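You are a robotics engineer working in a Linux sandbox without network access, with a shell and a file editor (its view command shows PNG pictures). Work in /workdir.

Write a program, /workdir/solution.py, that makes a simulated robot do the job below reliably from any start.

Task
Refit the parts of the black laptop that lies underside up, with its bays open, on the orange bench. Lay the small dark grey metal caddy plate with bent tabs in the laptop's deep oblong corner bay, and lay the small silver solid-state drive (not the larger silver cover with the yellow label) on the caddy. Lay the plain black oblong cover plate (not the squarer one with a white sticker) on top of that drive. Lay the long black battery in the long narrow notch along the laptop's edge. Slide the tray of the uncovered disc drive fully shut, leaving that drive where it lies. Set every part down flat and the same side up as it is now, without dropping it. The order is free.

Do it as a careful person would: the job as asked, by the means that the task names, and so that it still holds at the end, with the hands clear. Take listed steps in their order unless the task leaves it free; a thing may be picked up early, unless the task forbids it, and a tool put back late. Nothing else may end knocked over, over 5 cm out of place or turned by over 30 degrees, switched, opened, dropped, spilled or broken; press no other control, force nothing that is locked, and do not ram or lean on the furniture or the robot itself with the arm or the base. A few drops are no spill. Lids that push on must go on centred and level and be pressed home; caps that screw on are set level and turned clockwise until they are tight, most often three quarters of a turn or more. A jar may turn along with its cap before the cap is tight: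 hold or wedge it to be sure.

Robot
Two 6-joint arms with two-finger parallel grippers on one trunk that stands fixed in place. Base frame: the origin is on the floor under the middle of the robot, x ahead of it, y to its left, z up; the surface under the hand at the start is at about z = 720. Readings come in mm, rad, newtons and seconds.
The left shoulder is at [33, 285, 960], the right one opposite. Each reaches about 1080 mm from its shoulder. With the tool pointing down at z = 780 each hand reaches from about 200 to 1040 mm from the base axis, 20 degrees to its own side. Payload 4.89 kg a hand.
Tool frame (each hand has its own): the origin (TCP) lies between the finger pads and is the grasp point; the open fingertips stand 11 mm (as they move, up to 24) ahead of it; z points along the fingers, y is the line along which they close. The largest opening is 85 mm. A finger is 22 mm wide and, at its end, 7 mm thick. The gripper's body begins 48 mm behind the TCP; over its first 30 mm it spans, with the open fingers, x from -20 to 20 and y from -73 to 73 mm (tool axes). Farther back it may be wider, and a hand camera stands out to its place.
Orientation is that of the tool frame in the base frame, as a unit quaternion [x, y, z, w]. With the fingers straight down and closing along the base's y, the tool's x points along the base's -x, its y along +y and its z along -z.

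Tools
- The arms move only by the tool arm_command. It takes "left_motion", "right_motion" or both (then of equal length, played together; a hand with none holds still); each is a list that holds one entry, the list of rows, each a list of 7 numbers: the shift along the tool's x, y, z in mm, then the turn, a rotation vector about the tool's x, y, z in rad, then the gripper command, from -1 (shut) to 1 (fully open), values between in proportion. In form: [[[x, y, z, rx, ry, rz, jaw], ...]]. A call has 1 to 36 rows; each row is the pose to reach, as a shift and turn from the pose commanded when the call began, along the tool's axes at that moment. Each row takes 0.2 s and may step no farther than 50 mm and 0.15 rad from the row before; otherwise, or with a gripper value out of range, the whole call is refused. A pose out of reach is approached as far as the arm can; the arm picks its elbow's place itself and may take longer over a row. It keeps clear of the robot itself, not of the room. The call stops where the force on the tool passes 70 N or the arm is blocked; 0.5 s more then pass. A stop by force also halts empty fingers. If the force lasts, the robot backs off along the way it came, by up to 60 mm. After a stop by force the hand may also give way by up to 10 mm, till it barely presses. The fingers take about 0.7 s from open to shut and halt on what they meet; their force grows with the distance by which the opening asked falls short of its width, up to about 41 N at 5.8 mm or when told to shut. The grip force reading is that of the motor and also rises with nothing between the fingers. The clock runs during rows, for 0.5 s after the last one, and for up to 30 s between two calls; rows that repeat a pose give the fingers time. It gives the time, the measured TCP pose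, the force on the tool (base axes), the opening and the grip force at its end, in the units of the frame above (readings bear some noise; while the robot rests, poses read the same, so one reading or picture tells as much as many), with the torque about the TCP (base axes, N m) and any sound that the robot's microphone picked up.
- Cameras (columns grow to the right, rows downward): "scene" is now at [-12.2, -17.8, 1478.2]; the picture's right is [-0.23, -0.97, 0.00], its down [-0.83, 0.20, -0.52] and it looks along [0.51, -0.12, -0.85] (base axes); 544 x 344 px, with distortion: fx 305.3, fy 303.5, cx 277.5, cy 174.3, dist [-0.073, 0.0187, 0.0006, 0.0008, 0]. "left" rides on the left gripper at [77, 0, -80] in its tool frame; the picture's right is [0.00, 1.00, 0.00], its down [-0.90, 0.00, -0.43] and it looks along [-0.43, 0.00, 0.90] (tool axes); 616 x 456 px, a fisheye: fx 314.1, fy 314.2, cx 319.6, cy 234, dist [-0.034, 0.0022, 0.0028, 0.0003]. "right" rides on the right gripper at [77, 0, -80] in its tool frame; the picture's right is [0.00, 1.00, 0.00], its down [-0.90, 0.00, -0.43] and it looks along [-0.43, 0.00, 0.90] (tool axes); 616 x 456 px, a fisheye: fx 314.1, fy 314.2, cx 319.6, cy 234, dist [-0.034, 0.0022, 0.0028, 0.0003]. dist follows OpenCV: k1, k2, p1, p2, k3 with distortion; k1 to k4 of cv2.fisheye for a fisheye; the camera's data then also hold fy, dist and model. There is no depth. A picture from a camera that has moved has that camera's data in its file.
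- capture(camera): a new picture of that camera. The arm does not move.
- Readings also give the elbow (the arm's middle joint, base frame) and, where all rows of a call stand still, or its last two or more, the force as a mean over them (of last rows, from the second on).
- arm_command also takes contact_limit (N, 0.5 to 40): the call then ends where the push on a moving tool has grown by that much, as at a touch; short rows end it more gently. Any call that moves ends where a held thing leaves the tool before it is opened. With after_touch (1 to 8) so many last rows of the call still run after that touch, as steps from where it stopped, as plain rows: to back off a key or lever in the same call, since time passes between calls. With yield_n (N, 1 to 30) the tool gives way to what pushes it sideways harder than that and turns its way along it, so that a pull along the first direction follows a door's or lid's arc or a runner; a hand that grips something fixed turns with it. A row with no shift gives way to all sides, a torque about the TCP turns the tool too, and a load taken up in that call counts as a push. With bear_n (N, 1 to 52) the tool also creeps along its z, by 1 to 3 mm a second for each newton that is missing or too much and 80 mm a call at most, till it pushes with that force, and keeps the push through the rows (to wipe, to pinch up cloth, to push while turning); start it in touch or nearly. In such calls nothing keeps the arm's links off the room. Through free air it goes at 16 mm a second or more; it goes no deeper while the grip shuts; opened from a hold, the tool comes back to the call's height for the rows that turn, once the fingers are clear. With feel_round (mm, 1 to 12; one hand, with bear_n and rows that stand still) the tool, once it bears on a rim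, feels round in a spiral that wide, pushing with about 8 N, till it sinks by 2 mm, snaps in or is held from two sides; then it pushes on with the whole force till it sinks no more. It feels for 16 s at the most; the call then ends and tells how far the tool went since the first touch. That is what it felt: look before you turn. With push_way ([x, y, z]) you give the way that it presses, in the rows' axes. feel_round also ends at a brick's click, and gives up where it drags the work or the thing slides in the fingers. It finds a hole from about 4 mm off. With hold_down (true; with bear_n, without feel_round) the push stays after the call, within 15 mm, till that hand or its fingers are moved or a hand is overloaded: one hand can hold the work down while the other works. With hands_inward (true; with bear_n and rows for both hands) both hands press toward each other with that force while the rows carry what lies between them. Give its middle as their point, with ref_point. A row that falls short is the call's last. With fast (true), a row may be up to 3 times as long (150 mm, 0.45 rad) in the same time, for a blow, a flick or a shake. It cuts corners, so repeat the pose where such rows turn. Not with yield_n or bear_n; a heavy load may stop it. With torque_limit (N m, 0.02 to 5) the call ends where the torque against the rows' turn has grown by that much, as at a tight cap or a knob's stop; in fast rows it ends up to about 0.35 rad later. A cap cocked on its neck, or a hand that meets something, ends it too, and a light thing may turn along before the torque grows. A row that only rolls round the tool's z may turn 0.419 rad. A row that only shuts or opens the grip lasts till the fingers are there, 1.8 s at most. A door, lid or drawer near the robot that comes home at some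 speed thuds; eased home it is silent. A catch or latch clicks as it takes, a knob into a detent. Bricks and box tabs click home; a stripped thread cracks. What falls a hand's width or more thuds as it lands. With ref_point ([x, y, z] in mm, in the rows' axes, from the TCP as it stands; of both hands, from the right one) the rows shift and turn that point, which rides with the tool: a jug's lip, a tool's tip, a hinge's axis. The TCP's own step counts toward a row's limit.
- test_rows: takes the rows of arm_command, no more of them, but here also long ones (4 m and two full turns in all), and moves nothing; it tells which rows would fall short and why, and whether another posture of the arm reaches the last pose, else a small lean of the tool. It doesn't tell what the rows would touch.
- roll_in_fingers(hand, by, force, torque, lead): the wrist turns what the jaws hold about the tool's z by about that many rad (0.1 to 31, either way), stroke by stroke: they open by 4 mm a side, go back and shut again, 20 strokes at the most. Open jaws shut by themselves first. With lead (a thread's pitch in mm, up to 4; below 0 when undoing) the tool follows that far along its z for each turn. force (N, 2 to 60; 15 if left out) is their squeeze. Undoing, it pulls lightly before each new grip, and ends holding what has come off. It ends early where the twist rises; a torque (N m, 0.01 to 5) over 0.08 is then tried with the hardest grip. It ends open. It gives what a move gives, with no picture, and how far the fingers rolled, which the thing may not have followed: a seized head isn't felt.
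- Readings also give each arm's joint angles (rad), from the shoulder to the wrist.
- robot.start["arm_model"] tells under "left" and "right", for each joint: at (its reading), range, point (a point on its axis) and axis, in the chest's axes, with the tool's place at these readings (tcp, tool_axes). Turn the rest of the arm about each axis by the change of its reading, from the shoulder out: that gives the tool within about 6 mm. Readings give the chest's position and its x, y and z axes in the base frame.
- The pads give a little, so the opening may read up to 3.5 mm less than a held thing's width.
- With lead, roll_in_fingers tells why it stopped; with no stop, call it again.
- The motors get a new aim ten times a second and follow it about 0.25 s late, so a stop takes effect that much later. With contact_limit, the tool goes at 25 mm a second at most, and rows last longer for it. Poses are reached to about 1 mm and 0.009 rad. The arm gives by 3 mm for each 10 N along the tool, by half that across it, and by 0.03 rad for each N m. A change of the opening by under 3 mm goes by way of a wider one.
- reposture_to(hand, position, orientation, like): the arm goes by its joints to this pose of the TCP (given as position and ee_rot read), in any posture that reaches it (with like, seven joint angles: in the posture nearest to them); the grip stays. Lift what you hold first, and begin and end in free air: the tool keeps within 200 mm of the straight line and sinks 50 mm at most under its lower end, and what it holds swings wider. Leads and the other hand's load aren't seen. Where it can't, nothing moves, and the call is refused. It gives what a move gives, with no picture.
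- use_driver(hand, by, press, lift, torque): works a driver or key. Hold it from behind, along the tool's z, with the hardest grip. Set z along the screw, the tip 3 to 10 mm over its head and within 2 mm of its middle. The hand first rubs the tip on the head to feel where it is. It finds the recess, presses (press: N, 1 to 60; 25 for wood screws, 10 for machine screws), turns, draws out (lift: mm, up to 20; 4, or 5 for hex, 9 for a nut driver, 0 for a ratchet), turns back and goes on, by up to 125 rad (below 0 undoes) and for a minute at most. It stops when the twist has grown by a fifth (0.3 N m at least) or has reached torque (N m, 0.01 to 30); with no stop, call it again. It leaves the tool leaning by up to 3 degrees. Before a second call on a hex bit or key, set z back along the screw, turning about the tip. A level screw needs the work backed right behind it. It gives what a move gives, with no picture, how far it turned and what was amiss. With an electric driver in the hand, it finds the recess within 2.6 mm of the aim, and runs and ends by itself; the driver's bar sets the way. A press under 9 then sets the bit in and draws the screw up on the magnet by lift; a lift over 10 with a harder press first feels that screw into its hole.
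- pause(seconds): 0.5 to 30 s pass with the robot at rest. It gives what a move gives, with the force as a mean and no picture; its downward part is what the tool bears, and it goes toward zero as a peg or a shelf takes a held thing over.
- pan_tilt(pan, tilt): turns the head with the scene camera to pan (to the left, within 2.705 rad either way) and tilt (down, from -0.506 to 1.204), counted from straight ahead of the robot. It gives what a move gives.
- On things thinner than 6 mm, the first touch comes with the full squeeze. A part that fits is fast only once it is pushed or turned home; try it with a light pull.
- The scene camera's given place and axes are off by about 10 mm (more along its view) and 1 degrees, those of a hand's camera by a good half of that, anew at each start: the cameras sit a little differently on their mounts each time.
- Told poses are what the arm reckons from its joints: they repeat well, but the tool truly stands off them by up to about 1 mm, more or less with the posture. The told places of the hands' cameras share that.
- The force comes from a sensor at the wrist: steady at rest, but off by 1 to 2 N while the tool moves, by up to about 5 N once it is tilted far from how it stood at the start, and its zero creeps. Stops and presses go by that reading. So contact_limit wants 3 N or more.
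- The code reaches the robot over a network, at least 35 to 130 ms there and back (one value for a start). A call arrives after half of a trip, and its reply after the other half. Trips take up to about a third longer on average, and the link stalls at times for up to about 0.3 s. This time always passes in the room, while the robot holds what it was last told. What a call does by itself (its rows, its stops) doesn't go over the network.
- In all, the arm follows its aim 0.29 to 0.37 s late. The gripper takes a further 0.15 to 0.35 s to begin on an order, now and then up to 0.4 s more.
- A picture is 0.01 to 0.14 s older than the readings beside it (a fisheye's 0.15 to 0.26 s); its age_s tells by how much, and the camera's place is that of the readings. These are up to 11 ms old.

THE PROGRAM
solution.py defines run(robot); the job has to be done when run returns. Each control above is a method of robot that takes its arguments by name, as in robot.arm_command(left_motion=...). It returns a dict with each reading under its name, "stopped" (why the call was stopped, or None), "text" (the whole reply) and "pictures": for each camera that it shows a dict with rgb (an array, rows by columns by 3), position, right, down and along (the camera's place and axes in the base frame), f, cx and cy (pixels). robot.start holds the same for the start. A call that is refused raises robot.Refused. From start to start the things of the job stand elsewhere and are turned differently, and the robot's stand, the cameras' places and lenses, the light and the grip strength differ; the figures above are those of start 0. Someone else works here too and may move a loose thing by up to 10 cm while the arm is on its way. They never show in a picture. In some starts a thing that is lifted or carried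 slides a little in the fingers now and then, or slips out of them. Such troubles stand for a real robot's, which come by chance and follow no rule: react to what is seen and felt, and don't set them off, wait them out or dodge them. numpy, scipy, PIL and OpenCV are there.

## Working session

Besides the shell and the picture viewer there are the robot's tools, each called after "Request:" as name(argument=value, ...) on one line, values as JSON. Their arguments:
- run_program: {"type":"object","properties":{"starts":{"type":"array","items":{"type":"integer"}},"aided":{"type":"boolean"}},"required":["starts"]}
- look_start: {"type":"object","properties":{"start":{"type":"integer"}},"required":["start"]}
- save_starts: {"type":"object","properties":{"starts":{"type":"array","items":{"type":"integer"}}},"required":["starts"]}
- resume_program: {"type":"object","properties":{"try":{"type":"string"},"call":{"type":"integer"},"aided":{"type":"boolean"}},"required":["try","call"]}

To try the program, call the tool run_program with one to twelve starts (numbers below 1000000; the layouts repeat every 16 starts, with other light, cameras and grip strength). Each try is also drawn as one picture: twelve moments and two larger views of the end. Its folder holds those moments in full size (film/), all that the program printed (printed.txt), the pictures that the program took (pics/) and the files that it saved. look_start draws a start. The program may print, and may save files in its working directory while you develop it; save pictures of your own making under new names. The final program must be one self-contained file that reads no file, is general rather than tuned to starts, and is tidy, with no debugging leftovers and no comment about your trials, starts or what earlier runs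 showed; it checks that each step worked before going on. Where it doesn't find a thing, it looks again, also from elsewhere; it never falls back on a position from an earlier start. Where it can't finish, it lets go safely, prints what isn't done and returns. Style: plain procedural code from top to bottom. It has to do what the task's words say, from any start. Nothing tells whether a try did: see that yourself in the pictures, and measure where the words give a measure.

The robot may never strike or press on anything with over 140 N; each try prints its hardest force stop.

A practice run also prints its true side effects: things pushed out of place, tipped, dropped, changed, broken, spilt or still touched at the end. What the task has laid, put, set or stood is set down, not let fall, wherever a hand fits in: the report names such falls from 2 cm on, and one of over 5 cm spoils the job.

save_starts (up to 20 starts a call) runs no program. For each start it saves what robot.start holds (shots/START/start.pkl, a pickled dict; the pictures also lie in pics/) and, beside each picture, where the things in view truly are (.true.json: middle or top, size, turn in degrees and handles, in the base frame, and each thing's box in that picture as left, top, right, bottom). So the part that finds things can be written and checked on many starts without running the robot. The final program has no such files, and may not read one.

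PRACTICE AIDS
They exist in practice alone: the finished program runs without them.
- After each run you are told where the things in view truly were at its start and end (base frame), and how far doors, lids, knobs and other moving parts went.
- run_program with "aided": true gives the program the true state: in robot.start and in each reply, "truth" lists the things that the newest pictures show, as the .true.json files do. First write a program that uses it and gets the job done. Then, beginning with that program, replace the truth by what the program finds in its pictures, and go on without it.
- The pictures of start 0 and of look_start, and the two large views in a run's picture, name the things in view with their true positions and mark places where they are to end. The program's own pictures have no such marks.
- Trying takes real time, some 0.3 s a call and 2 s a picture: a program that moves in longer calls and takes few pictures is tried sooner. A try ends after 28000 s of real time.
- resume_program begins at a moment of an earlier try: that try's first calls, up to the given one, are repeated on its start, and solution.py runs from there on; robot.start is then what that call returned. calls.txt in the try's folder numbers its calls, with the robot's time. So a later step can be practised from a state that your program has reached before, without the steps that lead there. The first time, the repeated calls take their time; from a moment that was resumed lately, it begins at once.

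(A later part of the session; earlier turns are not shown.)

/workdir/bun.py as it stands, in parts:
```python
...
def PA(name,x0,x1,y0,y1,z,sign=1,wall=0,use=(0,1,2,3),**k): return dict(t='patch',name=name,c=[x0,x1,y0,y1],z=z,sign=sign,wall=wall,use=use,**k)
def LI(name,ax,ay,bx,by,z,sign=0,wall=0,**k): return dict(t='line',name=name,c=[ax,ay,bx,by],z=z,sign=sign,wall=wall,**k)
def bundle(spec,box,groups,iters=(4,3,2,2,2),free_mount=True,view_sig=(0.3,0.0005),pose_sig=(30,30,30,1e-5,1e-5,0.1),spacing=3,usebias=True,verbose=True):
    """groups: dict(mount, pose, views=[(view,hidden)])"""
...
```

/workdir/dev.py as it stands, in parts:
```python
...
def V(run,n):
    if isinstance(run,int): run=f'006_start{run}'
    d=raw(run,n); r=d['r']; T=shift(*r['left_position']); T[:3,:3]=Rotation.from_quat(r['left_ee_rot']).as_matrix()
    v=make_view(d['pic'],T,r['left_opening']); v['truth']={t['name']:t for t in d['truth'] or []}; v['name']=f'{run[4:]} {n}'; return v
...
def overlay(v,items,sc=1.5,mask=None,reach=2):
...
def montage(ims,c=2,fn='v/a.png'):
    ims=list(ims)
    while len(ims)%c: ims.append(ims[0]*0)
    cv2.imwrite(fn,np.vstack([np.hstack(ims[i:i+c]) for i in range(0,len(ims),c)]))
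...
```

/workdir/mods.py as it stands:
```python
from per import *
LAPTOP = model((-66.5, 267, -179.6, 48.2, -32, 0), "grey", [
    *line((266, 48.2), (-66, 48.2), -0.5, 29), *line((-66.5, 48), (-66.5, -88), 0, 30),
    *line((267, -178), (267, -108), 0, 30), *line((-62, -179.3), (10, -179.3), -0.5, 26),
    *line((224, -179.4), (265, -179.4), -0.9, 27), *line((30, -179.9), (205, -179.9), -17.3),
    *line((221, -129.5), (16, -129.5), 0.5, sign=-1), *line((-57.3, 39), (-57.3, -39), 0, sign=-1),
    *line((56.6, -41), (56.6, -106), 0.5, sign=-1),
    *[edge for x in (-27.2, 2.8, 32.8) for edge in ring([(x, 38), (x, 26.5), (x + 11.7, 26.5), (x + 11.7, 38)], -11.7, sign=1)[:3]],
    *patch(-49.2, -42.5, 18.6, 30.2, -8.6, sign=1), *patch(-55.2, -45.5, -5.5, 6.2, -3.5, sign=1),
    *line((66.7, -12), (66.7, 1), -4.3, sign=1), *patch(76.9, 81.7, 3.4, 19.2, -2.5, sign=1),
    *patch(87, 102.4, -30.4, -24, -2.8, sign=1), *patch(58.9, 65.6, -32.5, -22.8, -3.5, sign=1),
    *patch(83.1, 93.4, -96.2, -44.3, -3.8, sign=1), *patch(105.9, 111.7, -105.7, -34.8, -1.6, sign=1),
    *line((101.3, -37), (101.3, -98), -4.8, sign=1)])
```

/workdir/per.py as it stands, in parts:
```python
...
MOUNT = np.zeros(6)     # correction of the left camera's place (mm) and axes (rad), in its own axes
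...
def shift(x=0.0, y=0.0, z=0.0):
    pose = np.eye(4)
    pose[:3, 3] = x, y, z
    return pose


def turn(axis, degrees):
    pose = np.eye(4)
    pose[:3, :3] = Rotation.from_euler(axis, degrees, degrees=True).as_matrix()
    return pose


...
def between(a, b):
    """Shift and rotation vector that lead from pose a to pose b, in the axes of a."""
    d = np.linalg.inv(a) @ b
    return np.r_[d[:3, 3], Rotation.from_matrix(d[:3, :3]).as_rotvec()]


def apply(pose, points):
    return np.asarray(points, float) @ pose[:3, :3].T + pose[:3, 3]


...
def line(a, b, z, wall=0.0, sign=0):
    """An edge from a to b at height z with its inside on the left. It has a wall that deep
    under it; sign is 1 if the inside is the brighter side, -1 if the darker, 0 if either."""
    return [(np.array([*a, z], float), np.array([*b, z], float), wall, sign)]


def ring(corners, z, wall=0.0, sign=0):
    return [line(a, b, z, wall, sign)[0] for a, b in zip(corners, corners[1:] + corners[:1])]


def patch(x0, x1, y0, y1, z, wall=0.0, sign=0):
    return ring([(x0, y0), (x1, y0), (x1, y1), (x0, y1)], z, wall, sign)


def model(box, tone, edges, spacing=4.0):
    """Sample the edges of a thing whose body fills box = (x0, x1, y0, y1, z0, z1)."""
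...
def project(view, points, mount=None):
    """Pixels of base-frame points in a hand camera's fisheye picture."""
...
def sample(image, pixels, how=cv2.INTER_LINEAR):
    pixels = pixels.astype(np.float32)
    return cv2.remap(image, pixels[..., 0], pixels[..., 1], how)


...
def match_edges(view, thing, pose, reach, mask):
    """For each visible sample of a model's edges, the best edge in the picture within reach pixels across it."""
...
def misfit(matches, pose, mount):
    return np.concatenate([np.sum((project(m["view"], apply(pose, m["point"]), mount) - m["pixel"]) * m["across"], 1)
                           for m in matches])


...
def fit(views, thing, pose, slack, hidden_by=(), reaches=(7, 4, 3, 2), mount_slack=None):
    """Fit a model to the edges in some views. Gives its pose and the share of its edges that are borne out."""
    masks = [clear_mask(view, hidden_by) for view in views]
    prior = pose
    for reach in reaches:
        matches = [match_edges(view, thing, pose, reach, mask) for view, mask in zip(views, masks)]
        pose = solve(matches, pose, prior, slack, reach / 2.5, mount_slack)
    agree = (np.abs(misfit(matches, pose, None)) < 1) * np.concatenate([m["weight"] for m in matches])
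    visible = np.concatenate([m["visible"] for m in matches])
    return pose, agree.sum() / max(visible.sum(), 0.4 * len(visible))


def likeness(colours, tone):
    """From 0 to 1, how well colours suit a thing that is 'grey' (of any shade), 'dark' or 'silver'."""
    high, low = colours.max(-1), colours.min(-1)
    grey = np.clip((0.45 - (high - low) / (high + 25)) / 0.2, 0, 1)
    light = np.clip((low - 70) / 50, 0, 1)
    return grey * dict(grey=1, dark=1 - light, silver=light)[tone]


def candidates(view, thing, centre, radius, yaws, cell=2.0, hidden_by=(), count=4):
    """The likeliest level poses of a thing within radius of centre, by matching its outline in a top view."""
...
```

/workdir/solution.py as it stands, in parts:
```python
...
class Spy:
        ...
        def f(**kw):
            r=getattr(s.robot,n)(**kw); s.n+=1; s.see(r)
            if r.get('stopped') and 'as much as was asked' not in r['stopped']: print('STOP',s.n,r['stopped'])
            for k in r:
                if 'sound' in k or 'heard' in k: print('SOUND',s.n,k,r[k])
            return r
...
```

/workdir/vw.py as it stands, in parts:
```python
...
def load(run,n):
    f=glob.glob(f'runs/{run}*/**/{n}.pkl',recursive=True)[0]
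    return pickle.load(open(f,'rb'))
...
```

View /workdir/v/b.png

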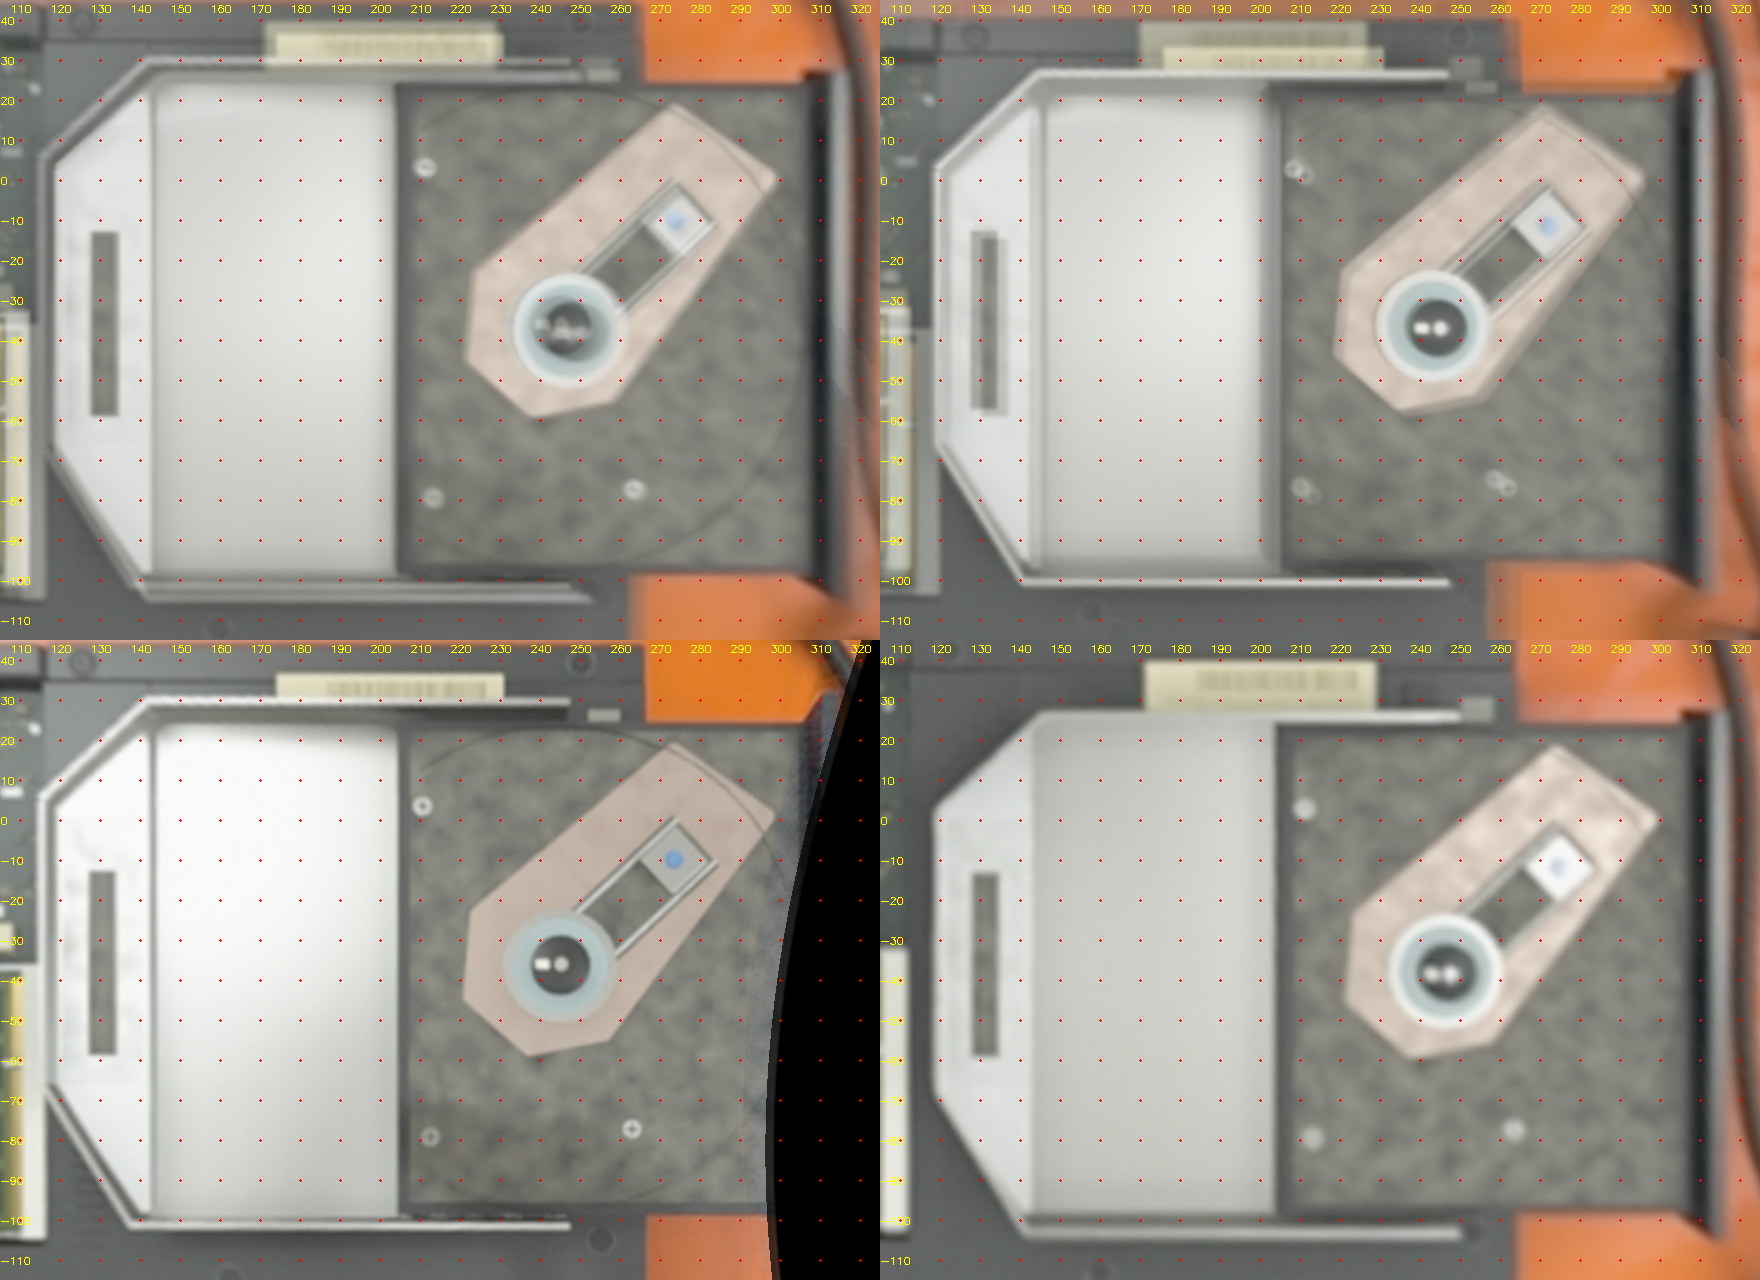

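View /workdir/v/c.png

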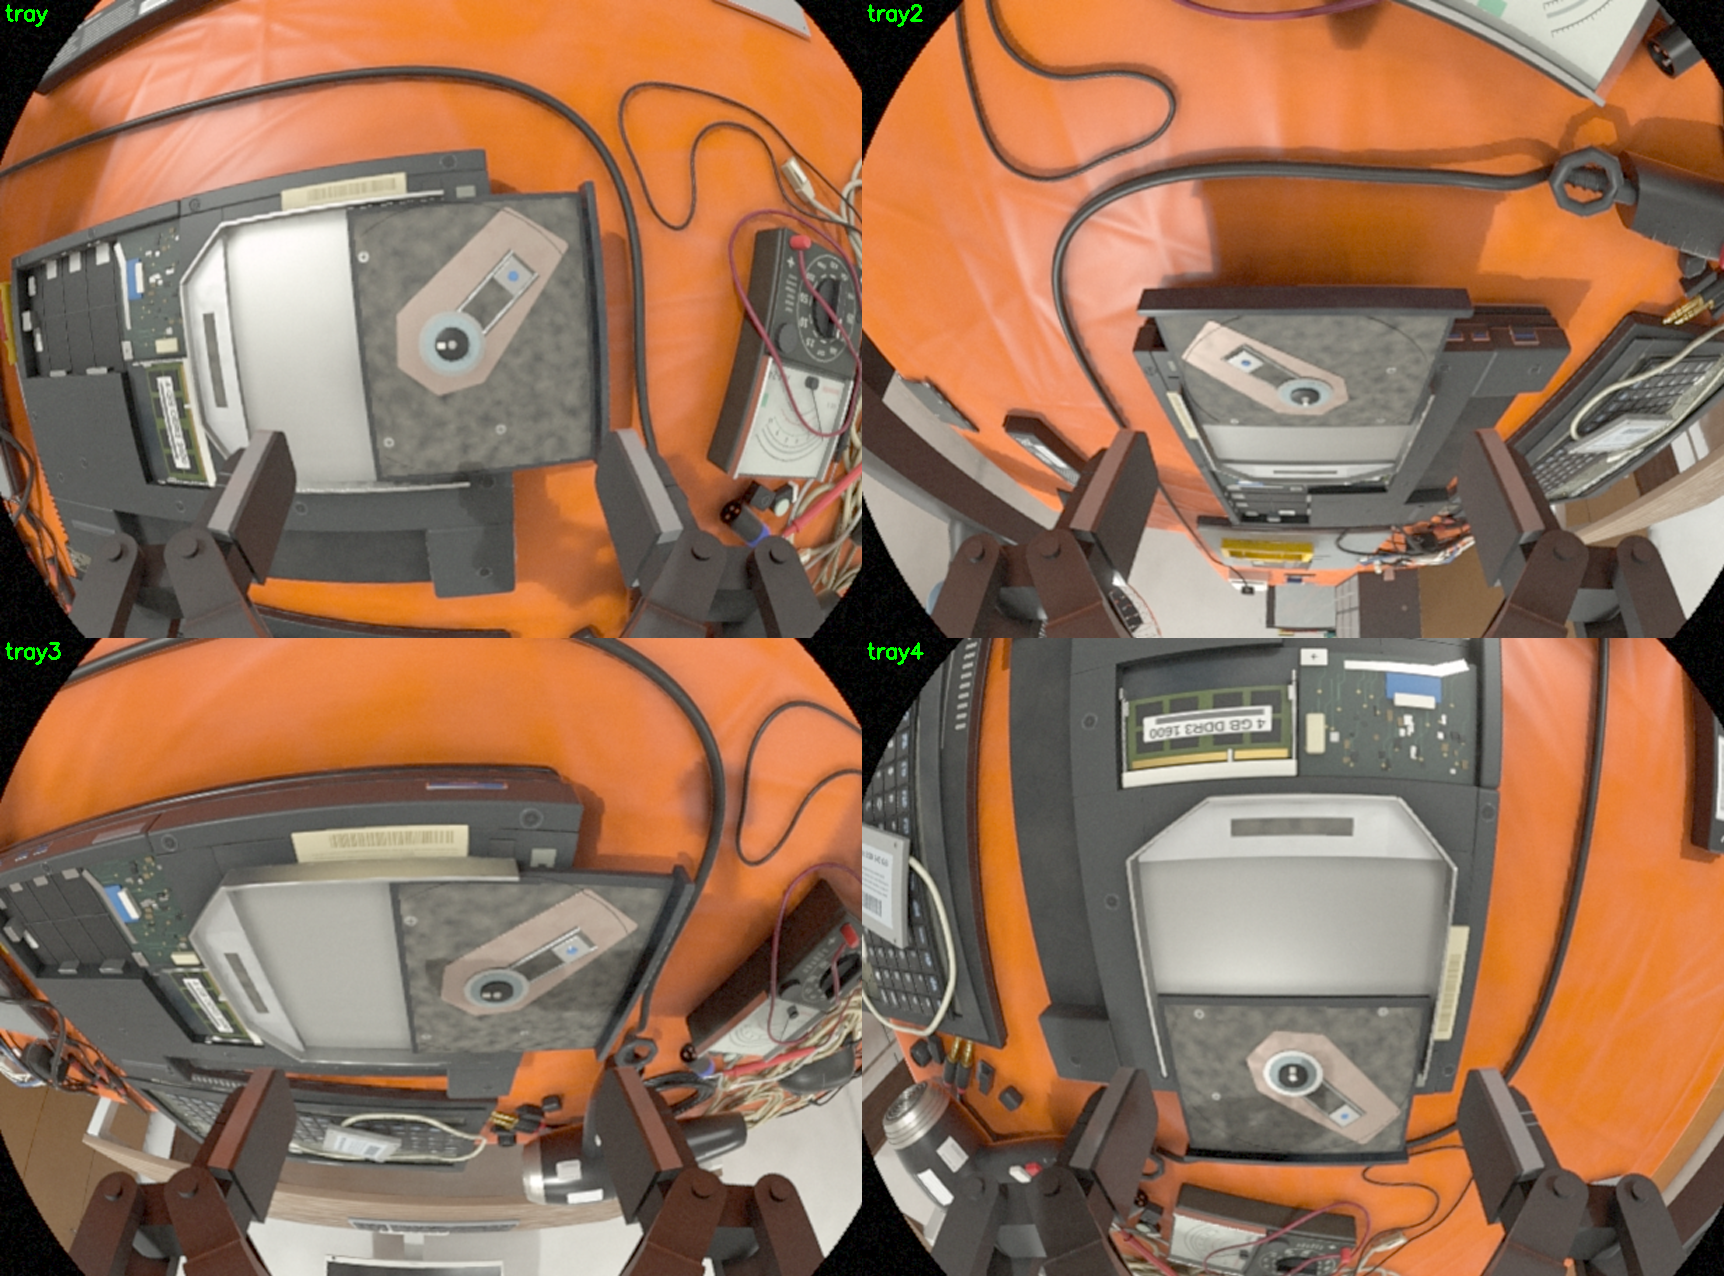

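```bash
cd /workdir; cat > t10.py <<'EOF'
from bun import *
cal=pickle.load(open('cal.pkl','rb'))
poly=[(-20.5,14),(-22,-8.5),(-5.5,-22.5),(14.5,-18.5),(56,36.5),(31,56)]
SP=dict(
drive=([LI('s1',63,64,-38,64,0,1,fz=1),LI('s2',-42,-64.5,63,-64.5,0,1,fz=1),LI('rear',-64.5,39,-64.5,-30,0,1,fz=1),LI('c1',-39,64,-64.5,40,0,1,fz=1),LI('c2',-64.5,-31,-42.5,-64.5,0,1,fz=1),PA('strip',-55.3,-48.3,-22.5,23.5,-5.5,-1)],(-64,64,-64,64,-11,0),0),
tray=([LI(f'p{i}',*poly[i],*poly[(i+1)%6],-5.5,1) for i in range(6)]+[LI('rear',-39,56,-39,-58,-5.5,-1)],(-39,68,-61,61,-11,0),60))
ims=[]
for k,(spec,box,dx) in SP.items():
    groups=[]
    for s in (0,16,17,18,19,20,21,22,23):
        vs=[V(s,f'cal{i}') for i in range(4)] if s else [V('003_start0',n) for n in ('tray','tray3','tray4','lap1','lap2')]
        groups.append(dict(s=s,mount=cal[s][0].copy(),pose=cal[s][1]@shift(183+dx,-36.5,11),views=[(v,[]) for v in vs]))
    M=bundle(spec,box,groups,iters=(4,3,3,2,2,2),free_mount=False,pose_sig=(.1,.1,.1,.001,.001,.001),usebias=False,verbose=False,view_sig=(0.3,0.001))
    for g in groups: print(g['s'],between(cal[g['s']][1],g['pose'])[:3],end=' ')
    print()
    g=groups[3]; per.MOUNT[:]=g['mount']
    ims+=[overlay(v,[(M,g['pose'])],1.0) for v,_ in g['views'][1:]]
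montage(ims,3)
EOF
python3 t10.py
```

```text
s1         [ 63.    63.85 -38.    63.85] z -0.00 w 0.0 | 0.18/0.63
s2         [-42.   -64.83  63.   -64.83] z 0.00 w 0.0 | 0.11/0.87
rear       [-64.19  39.   -64.19 -30.  ] z 0.00 w 0.0 | 0.15/0.82
c1         [-38.61  63.58 -64.11  39.58] z 0.00 w 0.0 | 0.20/0.85
c2         [-63.99 -30.66 -41.99 -64.16] z 0.00 w 0.0 | 0.35/0.77
strip      [-55.29 -48.08 -22.77  23.58] z -5.29 w 0.0 | 0.12/0.89 0.13/0.88 0.10/0.88 0.12/0.88
0 [182.73 -36.52  11.35] 16 [182.96 -36.48  11.34] 17 [183.06 -36.49  11.3 ] 18 [183.03 -36.48  11.29] 19 [183.13 -36.53  11.26] 20 [183.04 -36.55  11.11] 21 [182.99 -36.53  11.31] 22 [183.08 -36.47  11.17] 23 [183.02 -36.48  11.1 ] 
p0         [-20.33  13.99 -21.83  -8.51] z -3.62 w 0.0 | 0.20/0.83
p1         [-22.13  -8.66  -5.63 -22.66] z -3.47 w 0.0 | 0.11/0.84
p2         [ -5.53 -22.37  14.47 -18.37] z -3.93 w 0.0 | 0.06/0.84
p3         [ 14.03 -18.15  55.53  36.85] z -3.79 w 0.0 | 0.09/0.84
p4         [55.79 36.23 30.79 55.73] z -3.55 w 0.0 | 0.32/0.76
p5         [ 31.19  55.77 -20.31  13.77] z -3.54 w 0.0 | 0.21/0.82
rear       [-39.1  56.  -39.1 -58. ] z -7.69 w 0.0 | 0.10/0.87
0 [242.85 -36.31  11.13] 16 [242.99 -36.5   10.97] 17 [243.03 -36.54  11.  ] 18 [243.04 -36.5   11.02] 19 [243.1  -36.59  11.  ] 20 [243.   -36.55  10.97] 21 [243.02 -36.54  11.04] 22 [243.01 -36.5   10.97] 23 [242.96 -36.49  10.99] 
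```

View /workdir/v/a.png

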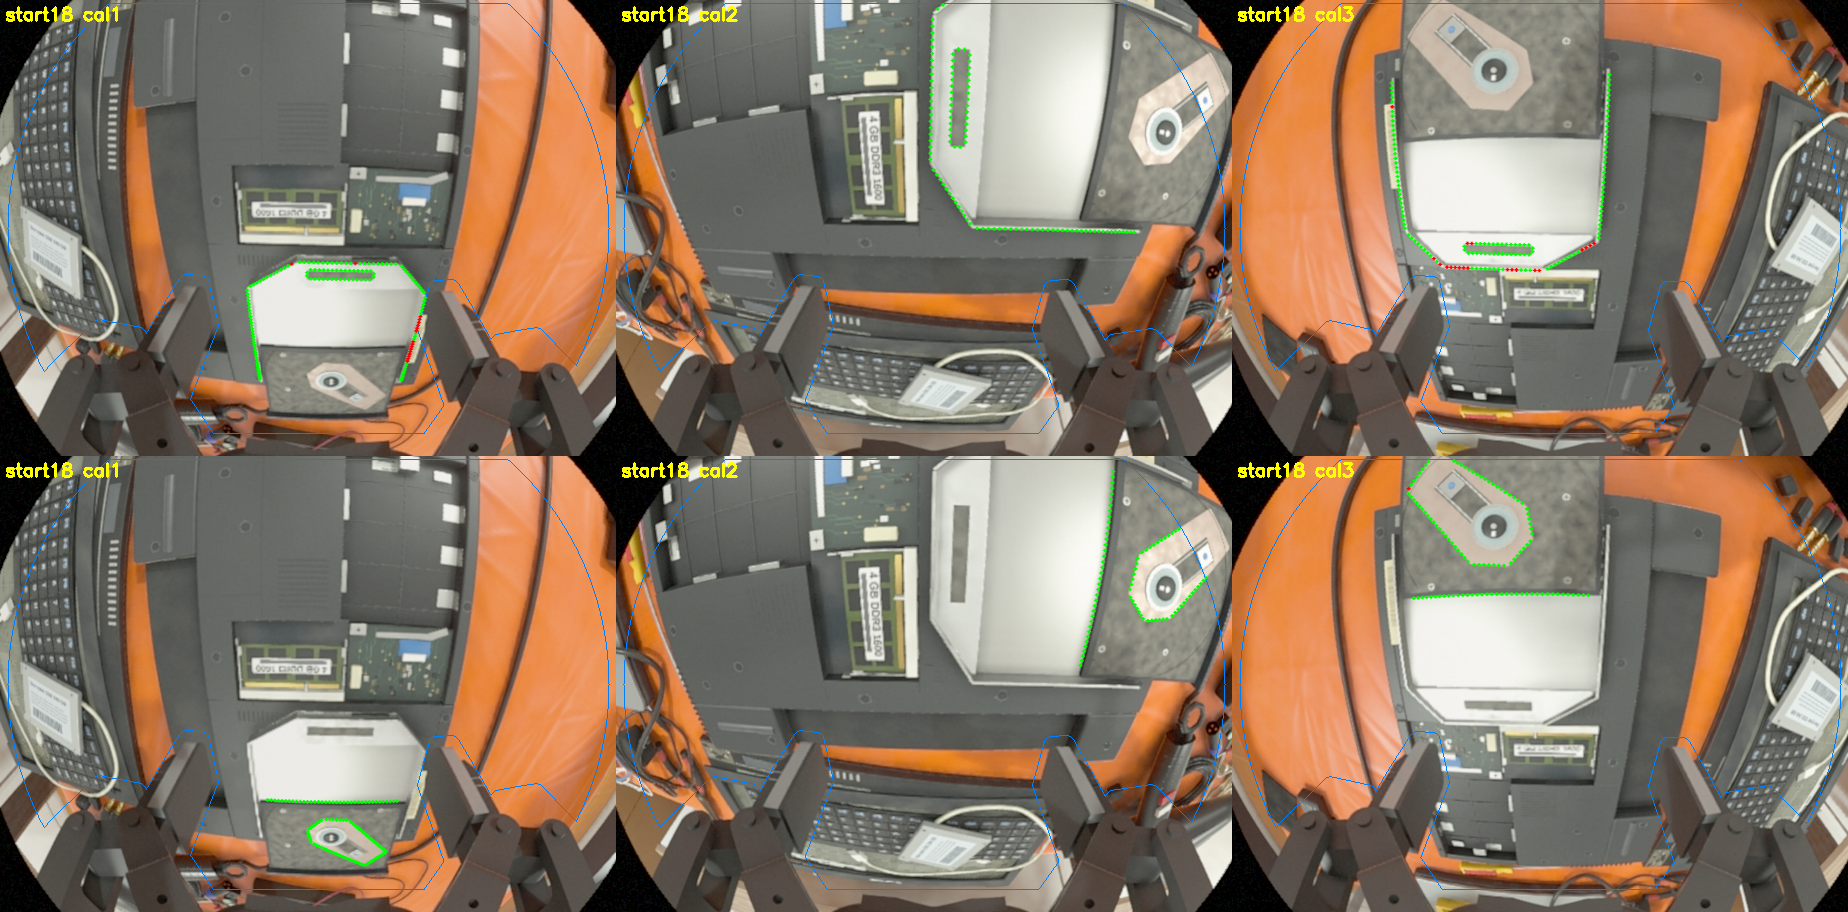

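```bash
cd /workdir; cat >> mods.py <<'EOF'
DRIVE = model((-64, 64, -64, 64, -11, 0), "silver", [
    *ring([(63, 63.9), (-38.3, 63.9), (-64.2, 39.5), (-64.2, -30.4), (-41.6, -64.8), (63, -64.8)], 0, sign=1)[:5],
    *patch(-55.3, -48.1, -22.8, 23.6, -5.3, sign=-1)])
TRAY = model((-39, 68, -61, 61, -11, 0), "grey", [
    *ring([(-20.3, 13.8), (-21.9, -8.8), (-5.8, -22.5), (13.8, -18.5), (55.3, 36.6), (31, 55.6)], -3.6, sign=1),
    *line((-39.1, 56), (-39.1, -58), -7.7, sign=-1)])
CADDY = model((-47.5, 47.5, -37, 37, -5.5, 0), "grey", [
    *line((-47, -37), (47, -37), 0, 5.5), *line((47, 37), (-47, 37), 0, 5.5), *line((47.4, -21), (47.4, 25), 0),
    *line((-47.4, 37), (-47.4, 6), 0), *line((-47.4, -6), (-47.4, -37), 0), *line((-46, -28.3), (45, -28.3), 0, sign=1),
    *patch(-54.3, -46.3, -5, 5, 0.2), *patch(46.3, 54.3, 26.2, 36.2, 0.2), *patch(46.3, 54.3, -32.2, -22.2, 0.2)])
SSD = model((-50, 50, -35, 35, -7, 0), "silver", [
    *ring([(49, 35), (-49.8, 35), (-49.8, -35), (49, -35)], 0, 7)[:3], *line((45.1, -21), (45.1, 26), 0),
    *line((49.8, -35), (49.8, -23), 0, 7), *line((49.8, 28), (49.8, 35), 0, 7), *patch(-39.3, 33.8, -24.6, 24.4, 0, sign=1)])
COVER = model((-72, 72, -38, 38, -3, 0), "dark", patch(-72.2, 72.2, -38.1, 38.1, 0, 2))
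BATTERY = model((-102, 102, -20, 27.5, -20, 0), "grey", [
    *ring([(-66, 20.4), (-101.8, 20.4), (-101.8, -20.4), (101.8, -20.4), (101.8, 20.4)], 0, 20)[:4],
    *line((95, 27.1), (-57, 27.1), -5.5, 14), *patch(29.9, 80.2, -16.8, -4.7, 0, sign=1)])
EOF
cat > t11.py <<'EOF'
from dev import *
from mods import *
import time
cal=pickle.load(open('cal.pkl','rb'))
R={'disk caddy':(CADDY,5.5,360),'service cover':(COVER,3,180),'laptop battery':(BATTERY,20,360),'solid-state drive':(SSD,28,360)}
for s in range(16,24):
    per.MOUNT[:]=cal[s][0]; bench=cal[s][1][2,3]-32
    T={}
    for n in ('ov1','ov2','cal0'): T.update(V(s,n)['truth'])
    for n,c,rad in (('ov1',(400,150),250),('ov2',(400,-150),280),('cal0',(850,30),250)):
        v=V(s,n); out=[]
        for name,(M,h,per_) in R.items():
            t=time.time()
            cs=candidates(v,M,np.array([*c,bench+h]),rad,range(0,per_,4),cell=2.5,count=4)
            fs=[(*fit([v],M,p,[5,5,3,3,3,3],reaches=(6,4,2)),sc) for p,sc in cs]
            tr=[f for f in fs if np.linalg.norm(f[0][:2,3]-T[name]['centre'][:2])<8]; fa=[f for f in fs if np.linalg.norm(f[0][:2,3]-T[name]['centre'][:2])>=20]
            b=lambda l: '%.2f/%.2f'%max((f[1],f[2]) for f in l) if l else '    -    '
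            out.append(f'{name[-5:]} T {b(tr)} F {b(fa)}')
        print(s,n.ljust(4),' | '.join(out))
print(time.time()-t)
EOF
python3 t11.py
```

```text
16 ov1  caddy T 0.65/1.17 F     -     | cover T     -     F 0.47/0.64 | ttery T 0.84/1.48 F     -     | drive T     -     F 0.37/0.68
16 ov2  caddy T 0.69/1.21 F 0.49/1.09 | cover T 0.85/1.53 F     -     | ttery T 0.86/1.46 F     -     | drive T     -     F 0.41/0.73
16 cal0 caddy T     -     F 0.53/0.80 | cover T     -     F 0.62/0.83 | ttery T     -     F 0.47/0.88 | drive T 0.73/1.18 F 0.37/0.89
17 ov1  caddy T 0.73/1.36 F     -     | cover T     -     F 0.52/0.84 | ttery T 0.76/1.45 F     -     | drive T     -     F 0.42/0.85
17 ov2  caddy T 0.63/1.33 F 0.55/0.98 | cover T 0.83/1.18 F 0.50/0.81 | ttery T 0.80/1.41 F     -     | drive T     -     F 0.42/0.83
17 cal0 caddy T     -     F 0.43/0.78 | cover T     -     F 0.51/0.80 | ttery T     -     F 0.55/0.89 | drive T     -     F 0.35/0.91
18 ov1  caddy T 0.73/1.36 F     -     | cover T     -     F 0.48/0.84 | ttery T     -     F 0.36/0.73 | drive T     -     F 0.40/0.68
18 ov2  caddy T     -     F 0.46/1.06 | cover T 0.83/1.51 F 0.51/0.99 | ttery T 0.80/1.25 F 0.54/1.14 | drive T     -     F 0.38/0.87
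18 cal0 caddy T     -     F 0.54/0.81 | cover T     -     F 0.52/0.79 | ttery T     -     F 0.56/0.92 | drive T     -     F 0.36/0.91
19 ov1  caddy T 0.74/1.40 F     -     | cover T     -     F 0.54/0.81 | ttery T     -     F 0.47/0.76 | drive T     -     F 0.46/0.74
19 ov2  caddy T     -     F 0.51/1.07 | cover T 0.86/1.53 F     -     | ttery T 0.82/1.50 F     -     | drive T     -     F 0.45/0.96
19 cal0 caddy T     -     F 0.53/0.81 | cover T     -     F 0.55/0.88 | ttery T     -     F 0.63/0.89 | drive T     -     F 0.39/0.91
20 ov1  caddy T 0.70/1.38 F     -     | cover T     -     F 0.49/0.89 | ttery T     -     F 0.44/0.81 | drive T     -     F 0.45/0.85
20 ov2  caddy T 0.70/1.35 F 0.60/0.89 | cover T 0.85/1.27 F 0.56/0.91 | ttery T 0.74/1.48 F     -     | drive T     -     F 0.45/0.87
20 cal0 caddy T     -     F 0.44/0.73 | cover T     -     F 0.50/0.79 | ttery T     -     F 0.55/0.87 | drive T     -     F 0.38/0.90
21 ov1  caddy T 0.78/1.37 F     -     | cover T     -     F 0.53/0.74 | ttery T 0.62/1.24 F     -     | drive T     -     F 0.44/0.69
21 ov2  caddy T 0.80/1.38 F 0.49/1.01 | cover T 0.86/1.41 F 0.50/0.85 | ttery T 0.79/1.39 F     -     | drive T     -     F 0.42/0.86
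21 cal0 caddy T     -     F 0.53/0.81 | cover T     -     F 0.52/0.83 | ttery T     -     F 0.54/0.87 | drive T     -     F 0.38/0.88
22 ov1  caddy T 0.72/1.34 F     -     | cover T     -     F 0.49/0.84 | ttery T 0.82/1.37 F     -     | drive T     -     F 0.47/0.73
22 ov2  caddy T 0.72/1.35 F 0.53/0.86 | cover T 0.82/0.99 F 0.52/0.89 | ttery T 0.84/1.49 F     -     | drive T     -     F 0.43/0.87
22 cal0 caddy T     -     F 0.48/0.81 | cover T     -     F 0.57/0.80 | ttery T     -     F 0.56/0.88 | drive T     -     F 0.36/0.91
23 ov1  caddy T 0.72/1.38 F     -     | cover T     -     F 0.49/0.84 | ttery T 0.58/1.35 F     -     | drive T     -     F 0.45/0.84
23 ov2  caddy T     -     F 0.50/1.09 | cover T 0.84/1.56 F 0.55/0.98 | ttery T 0.80/1.46 F     -     | drive T     -     F 0.48/0.89
23 cal0 caddy T     -     F 0.45/0.79 | cover T     -     F 0.52/0.82 | ttery T     -     F 0.59/0.86 | drive T 0.76/1.24 F 0.38/0.90
0.6247107982635498
```

```bash
cd /workdir; python3 - <<'EOF'
s=open('per.py').read()
a=s.index('    agree = (np.abs(misfit(matches'); b=s.index('def likeness')
s=s[:a]+'''    return pose, min(agreement(view, thing, pose, mask) for view, mask in zip(views, masks))


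def agreement(view, thing, pose, mask):
    """From 0 to 1, how well a view bears out the edges and the colour of a thing at a pose."""
    match = match_edges(view, thing, pose, 4, mask)
    edges = np.sum(match["weight"] * np.exp(-(match["offset"] / 0.8) ** 4)) / max(match["visible"].sum(), 0.4 * len(match["point"]))
    x0, x1, y0, y1 = thing["box"][:4]
    x, y = np.meshgrid(np.linspace(x0 + 8, x1 - 8, 12), np.linspace(y0 + 8, y1 - 8, 8))
    pixels = project(view, apply(pose, np.dstack([x, y, 0 * x])))
    clear = sample(mask, pixels, cv2.INTER_NEAREST)
    colour = np.sum(likeness(sample(view["image"], pixels), thing["tone"]) * clear) / max(clear.sum(), 1)
    return edges * min(1.0, colour / 0.7)


'''+s[b:]
s=s.replace("""    return grey * dict(grey=1, dark=1 - light, silver=light)[tone]""","""    return grey * dict(grey=1, dark=np.clip((190 - low) / 50, 0, 1), silver=light)[tone]""")
open('per.py','w').write(s)
s=open('mods.py').read()
s=s.replace('37, -5.5, 0), "grey"','37, -5.5, 0), "dark"').replace('27.5, -20, 0), "grey"','27.5, -20, 0), "dark"')
open('mods.py','w').write(s)
EOF
python3 t11.py; cat > t12.py <<'EOF'
from dev import *
from mods import *
cal=pickle.load(open('cal.pkl','rb'))
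R={'cad':('disk caddy',CADDY,5.5,360),'cov':('service cover',COVER,3,180),'bat':('laptop battery',BATTERY,20,360),'ssd':('solid-state drive',SSD,28,360)}
for s in range(16,24):
    per.MOUNT[:]=cal[s][0]; bench=cal[s][1][2,3]-32
    for k in R:
        try: v=V(s,k+'_far')
        except IndexError: continue
        t=v['truth'][R[k][0]]; out=[]
        for kk,(name,M,h,per_) in R.items():
            cs=candidates(v,M,np.array([*t['centre'][:2],bench+R[k][2]]),100,range(0,per_,4),cell=2,count=3)
            fs=[fit([v],M,p,[5,5,5,4,4,3],reaches=(10,6,4,2)) for p,sc in cs]
            p,q=max(fs,key=lambda f:f[1]); e=np.linalg.norm(p[:2,3]-t['centre'][:2])
            if kk==k:
                fl=fit([v],M,p@turn('z',180),[5,5,5,4,4,3],reaches=(10,6,4,2))[1]
                x=sample(v['image'],project(v,apply(p,np.random.uniform(-15,15,(10,10,3))*[1,1,0]))).reshape(-1,3)
                out.append(f'TRUE {q:.2f} e{e:.1f} flip {fl:.2f} rgb {np.median(x,0).round()}')
            else: out.insert(0,f'{kk} {q:.2f}')
        print(s,k,' | '.join(out))
EOF
python3 t12.py
```

```text
16 ov1  caddy T 0.62/1.17 F     -     | cover T     -     F 0.39/0.67 | ttery T 0.75/1.40 F     -     | drive T     -     F 0.34/0.68
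16 ov2  caddy T 0.68/1.21 F 0.46/1.09 | cover T 0.84/1.53 F     -     | ttery T 0.79/1.37 F     -     | drive T     -     F 0.37/0.83
16 cal0 caddy T     -     F 0.46/0.88 | cover T     -     F 0.49/0.82 | ttery T     -     F 0.41/0.86 | drive T 0.64/1.18 F 0.35/0.89
17 ov1  caddy T 0.72/1.37 F     -     | cover T     -     F 0.48/0.83 | ttery T 0.72/1.43 F     -     | drive T     -     F 0.39/0.85
17 ov2  caddy T 0.61/1.33 F 0.54/0.98 | cover T 0.83/1.18 F 0.49/0.92 | ttery T 0.80/1.40 F     -     | drive T     -     F 0.36/0.79
17 cal0 caddy T     -     F 0.40/0.79 | cover T     -     F 0.43/0.79 | ttery T     -     F 0.49/0.89 | drive T     -     F 0.34/0.91
18 ov1  caddy T 0.71/1.36 F     -     | cover T     -     F 0.44/0.85 | ttery T     -     F 0.30/0.74 | drive T     -     F 0.37/0.68
18 ov2  caddy T     -     F 0.42/1.06 | cover T 0.83/1.51 F 0.49/0.99 | ttery T 0.77/1.24 F 0.50/1.14 | drive T     -     F 0.32/0.87
18 cal0 caddy T     -     F 0.40/0.89 | cover T     -     F 0.49/0.81 | ttery T     -     F 0.50/0.91 | drive T     -     F 0.35/0.91
19 ov1  caddy T 0.74/1.40 F     -     | cover T     -     F 0.49/0.81 | ttery T     -     F 0.40/0.73 | drive T     -     F 0.42/0.74
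19 ov2  caddy T     -     F 0.49/1.11 | cover T 0.86/1.53 F     -     | ttery T 0.74/1.48 F     -     | drive T     -     F 0.40/0.79
19 cal0 caddy T     -     F 0.43/0.79 | cover T     -     F 0.51/0.95 | ttery T     -     F 0.54/0.89 | drive T     -     F 0.36/0.91
20 ov1  caddy T 0.68/1.38 F     -     | cover T     -     F 0.46/0.89 | ttery T     -     F 0.41/0.81 | drive T     -     F 0.43/0.85
20 ov2  caddy T 0.69/1.35 F 0.56/0.89 | cover T 0.84/1.27 F 0.53/0.91 | ttery T 0.63/1.47 F     -     | drive T     -     F 0.39/0.87
20 cal0 caddy T     -     F 0.40/0.75 | cover T     -     F 0.37/0.78 | ttery T     -     F 0.49/0.86 | drive T     -     F 0.36/0.90
21 ov1  caddy T 0.78/1.39 F     -     | cover T     -     F 0.48/0.89 | ttery T 0.55/1.22 F     -     | drive T     -     F 0.35/0.67
21 ov2  caddy T 0.79/1.39 F 0.47/1.01 | cover T 0.86/1.41 F 0.47/0.87 | ttery T 0.71/1.37 F     -     | drive T     -     F 0.36/0.76
21 cal0 caddy T     -     F 0.41/0.90 | cover T     -     F 0.50/0.80 | ttery T     -     F 0.52/0.86 | drive T     -     F 0.37/0.88
22 ov1  caddy T 0.71/1.35 F     -     | cover T     -     F 0.45/0.87 | ttery T 0.76/1.34 F     -     | drive T     -     F 0.41/0.73
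22 ov2  caddy T 0.72/1.35 F 0.48/0.86 | cover T 0.82/0.99 F 0.49/0.89 | ttery T 0.77/1.47 F     -     | drive T     -     F 0.37/0.92
22 cal0 caddy T     -     F 0.44/0.78 | cover T     -     F 0.47/0.90 | ttery T     -     F 0.51/0.88 | drive T     -     F 0.34/0.91
23 ov1  caddy T 0.70/1.39 F     -     | cover T     -     F 0.45/0.83 | ttery T 0.46/1.35 F     -     | drive T     -     F 0.41/0.84
23 ov2  caddy T     -     F 0.46/1.09 | cover T 0.83/1.56 F 0.53/0.98 | ttery T 0.70/1.45 F     -     | drive T     -     F 0.41/0.89
23 cal0 caddy T     -     F 0.40/0.79 | cover T     -     F 0.48/0.73 | ttery T     -     F 0.50/0.86 | drive T 0.70/1.24 F 0.36/0.90
0.7346155643463135
16 cad ssd 0.00 | bat 0.10 | cov 0.48 | TRUE 0.71 e0.6 flip 0.43 rgb [52. 51. 46.]
16 cov ssd 0.03 | bat 0.28 | cad 0.46 | TRUE 0.84 e0.3 flip 0.84 rgb [38. 38. 34.]
16 bat ssd 0.08 | cov 0.23 | cad 0.25 | TRUE 0.83 e3.2 flip 0.51 rgb [ 98. 102.  97.]
16 ssd bat 0.49 | cov 0.43 | cad 0.31 | TRUE 0.78 e2.2 flip 0.73 rgb [219. 235. 236.]
17 cad ssd 0.00 | bat 0.29 | cov 0.25 | TRUE 0.62 e0.9 flip 0.38 rgb [40. 41. 37.]
17 cov ssd 0.00 | bat 0.28 | cad 0.43 | TRUE 0.79 e0.5 flip 0.79 rgb [41. 44. 41.]
17 bat ssd 0.06 | cov 0.32 | cad 0.28 | TRUE 0.77 e2.2 flip 0.49 rgb [66. 69. 66.]
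17 ssd bat 0.48 | cov 0.45 | cad 0.30 | TRUE 0.74 e3.2 flip 0.69 rgb [138. 149. 150.]
18 cad ssd 0.22 | bat 0.12 | cov 0.44 | TRUE 0.68 e0.8 flip 0.41 rgb [62. 62. 54.]
18 cov ssd 0.08 | bat 0.28 | cad 0.43 | TRUE 0.82 e0.3 flip 0.82 rgb [33. 33. 29.]
18 bat ssd 0.03 | cov 0.31 | cad 0.17 | TRUE 0.75 e3.0 flip 0.37 rgb [51. 52. 48.]
18 ssd bat 0.49 | cov 0.43 | cad 0.31 | TRUE 0.77 e2.1 flip 0.69 rgb [174. 185. 181.]
19 cad ssd 0.00 | bat 0.22 | cov 0.49 | TRUE 0.70 e1.1 flip 0.45 rgb [45. 40. 33.]
19 cov ssd 0.02 | bat 0.34 | cad 0.45 | TRUE 0.83 e0.3 flip 0.83 rgb [56. 51. 45.]
19 ssd bat 0.31 | cov 0.45 | cad 0.34 | TRUE 0.78 e2.1 flip 0.73 rgb [189. 183. 175.]
20 cad ssd 0.00 | bat 0.12 | cov 0.47 | TRUE 0.70 e0.8 flip 0.44 rgb [44. 46. 44.]
20 cov ssd 0.00 | bat 0.28 | cad 0.44 | TRUE 0.84 e0.8 flip 0.84 rgb [33. 36. 36.]
20 ssd bat 0.44 | cov 0.45 | cad 0.30 | TRUE 0.77 e1.2 flip 0.71 rgb [156. 174. 183.]
21 cad ssd 0.40 | bat 0.14 | cov 0.45 | TRUE 0.77 e1.2 flip 0.48 rgb [139. 145. 133.]
21 cov ssd 0.00 | bat 0.31 | cad 0.44 | TRUE 0.83 e0.6 flip 0.83 rgb [40. 41. 38.]
21 bat ssd 0.05 | cov 0.19 | cad 0.24 | TRUE 0.79 e2.1 flip 0.46 rgb [91. 95. 90.]
21 ssd bat 0.52 | cov 0.44 | cad 0.32 | TRUE 0.78 e2.7 flip 0.72 rgb [203. 217. 218.]
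22 cad ssd 0.00 | bat 0.14 | cov 0.47 | TRUE 0.66 e0.8 flip 0.43 rgb [29. 29. 27.]
22 cov ssd 0.00 | bat 0.28 | cad 0.40 | TRUE 0.76 e1.0 flip 0.76 rgb [20. 22. 21.]
22 bat ssd 0.00 | cov 0.37 | cad 0.22 | TRUE 0.80 e2.1 flip 0.39 rgb [59. 65. 64.]
22 ssd bat 0.47 | cov 0.42 | cad 0.31 | TRUE 0.75 e1.0 flip 0.70 rgb [147. 162. 168.]
23 cad ssd 0.01 | bat 0.19 | cov 0.46 | TRUE 0.71 e0.4 flip 0.44 rgb [60. 63. 62.]
23 cov ssd 0.00 | bat 0.32 | cad 0.44 | TRUE 0.82 e0.1 flip 0.82 rgb [26. 28. 28.]
23 bat ssd 0.02 | cov 0.28 | cad 0.23 | TRUE 0.69 e2.4 flip 0.39 rgb [62. 69. 72.]
23 ssd bat 0.50 | cov 0.45 | cad 0.30 | TRUE 0.78 e2.9 flip 0.70 rgb [164. 182. 195.]
```

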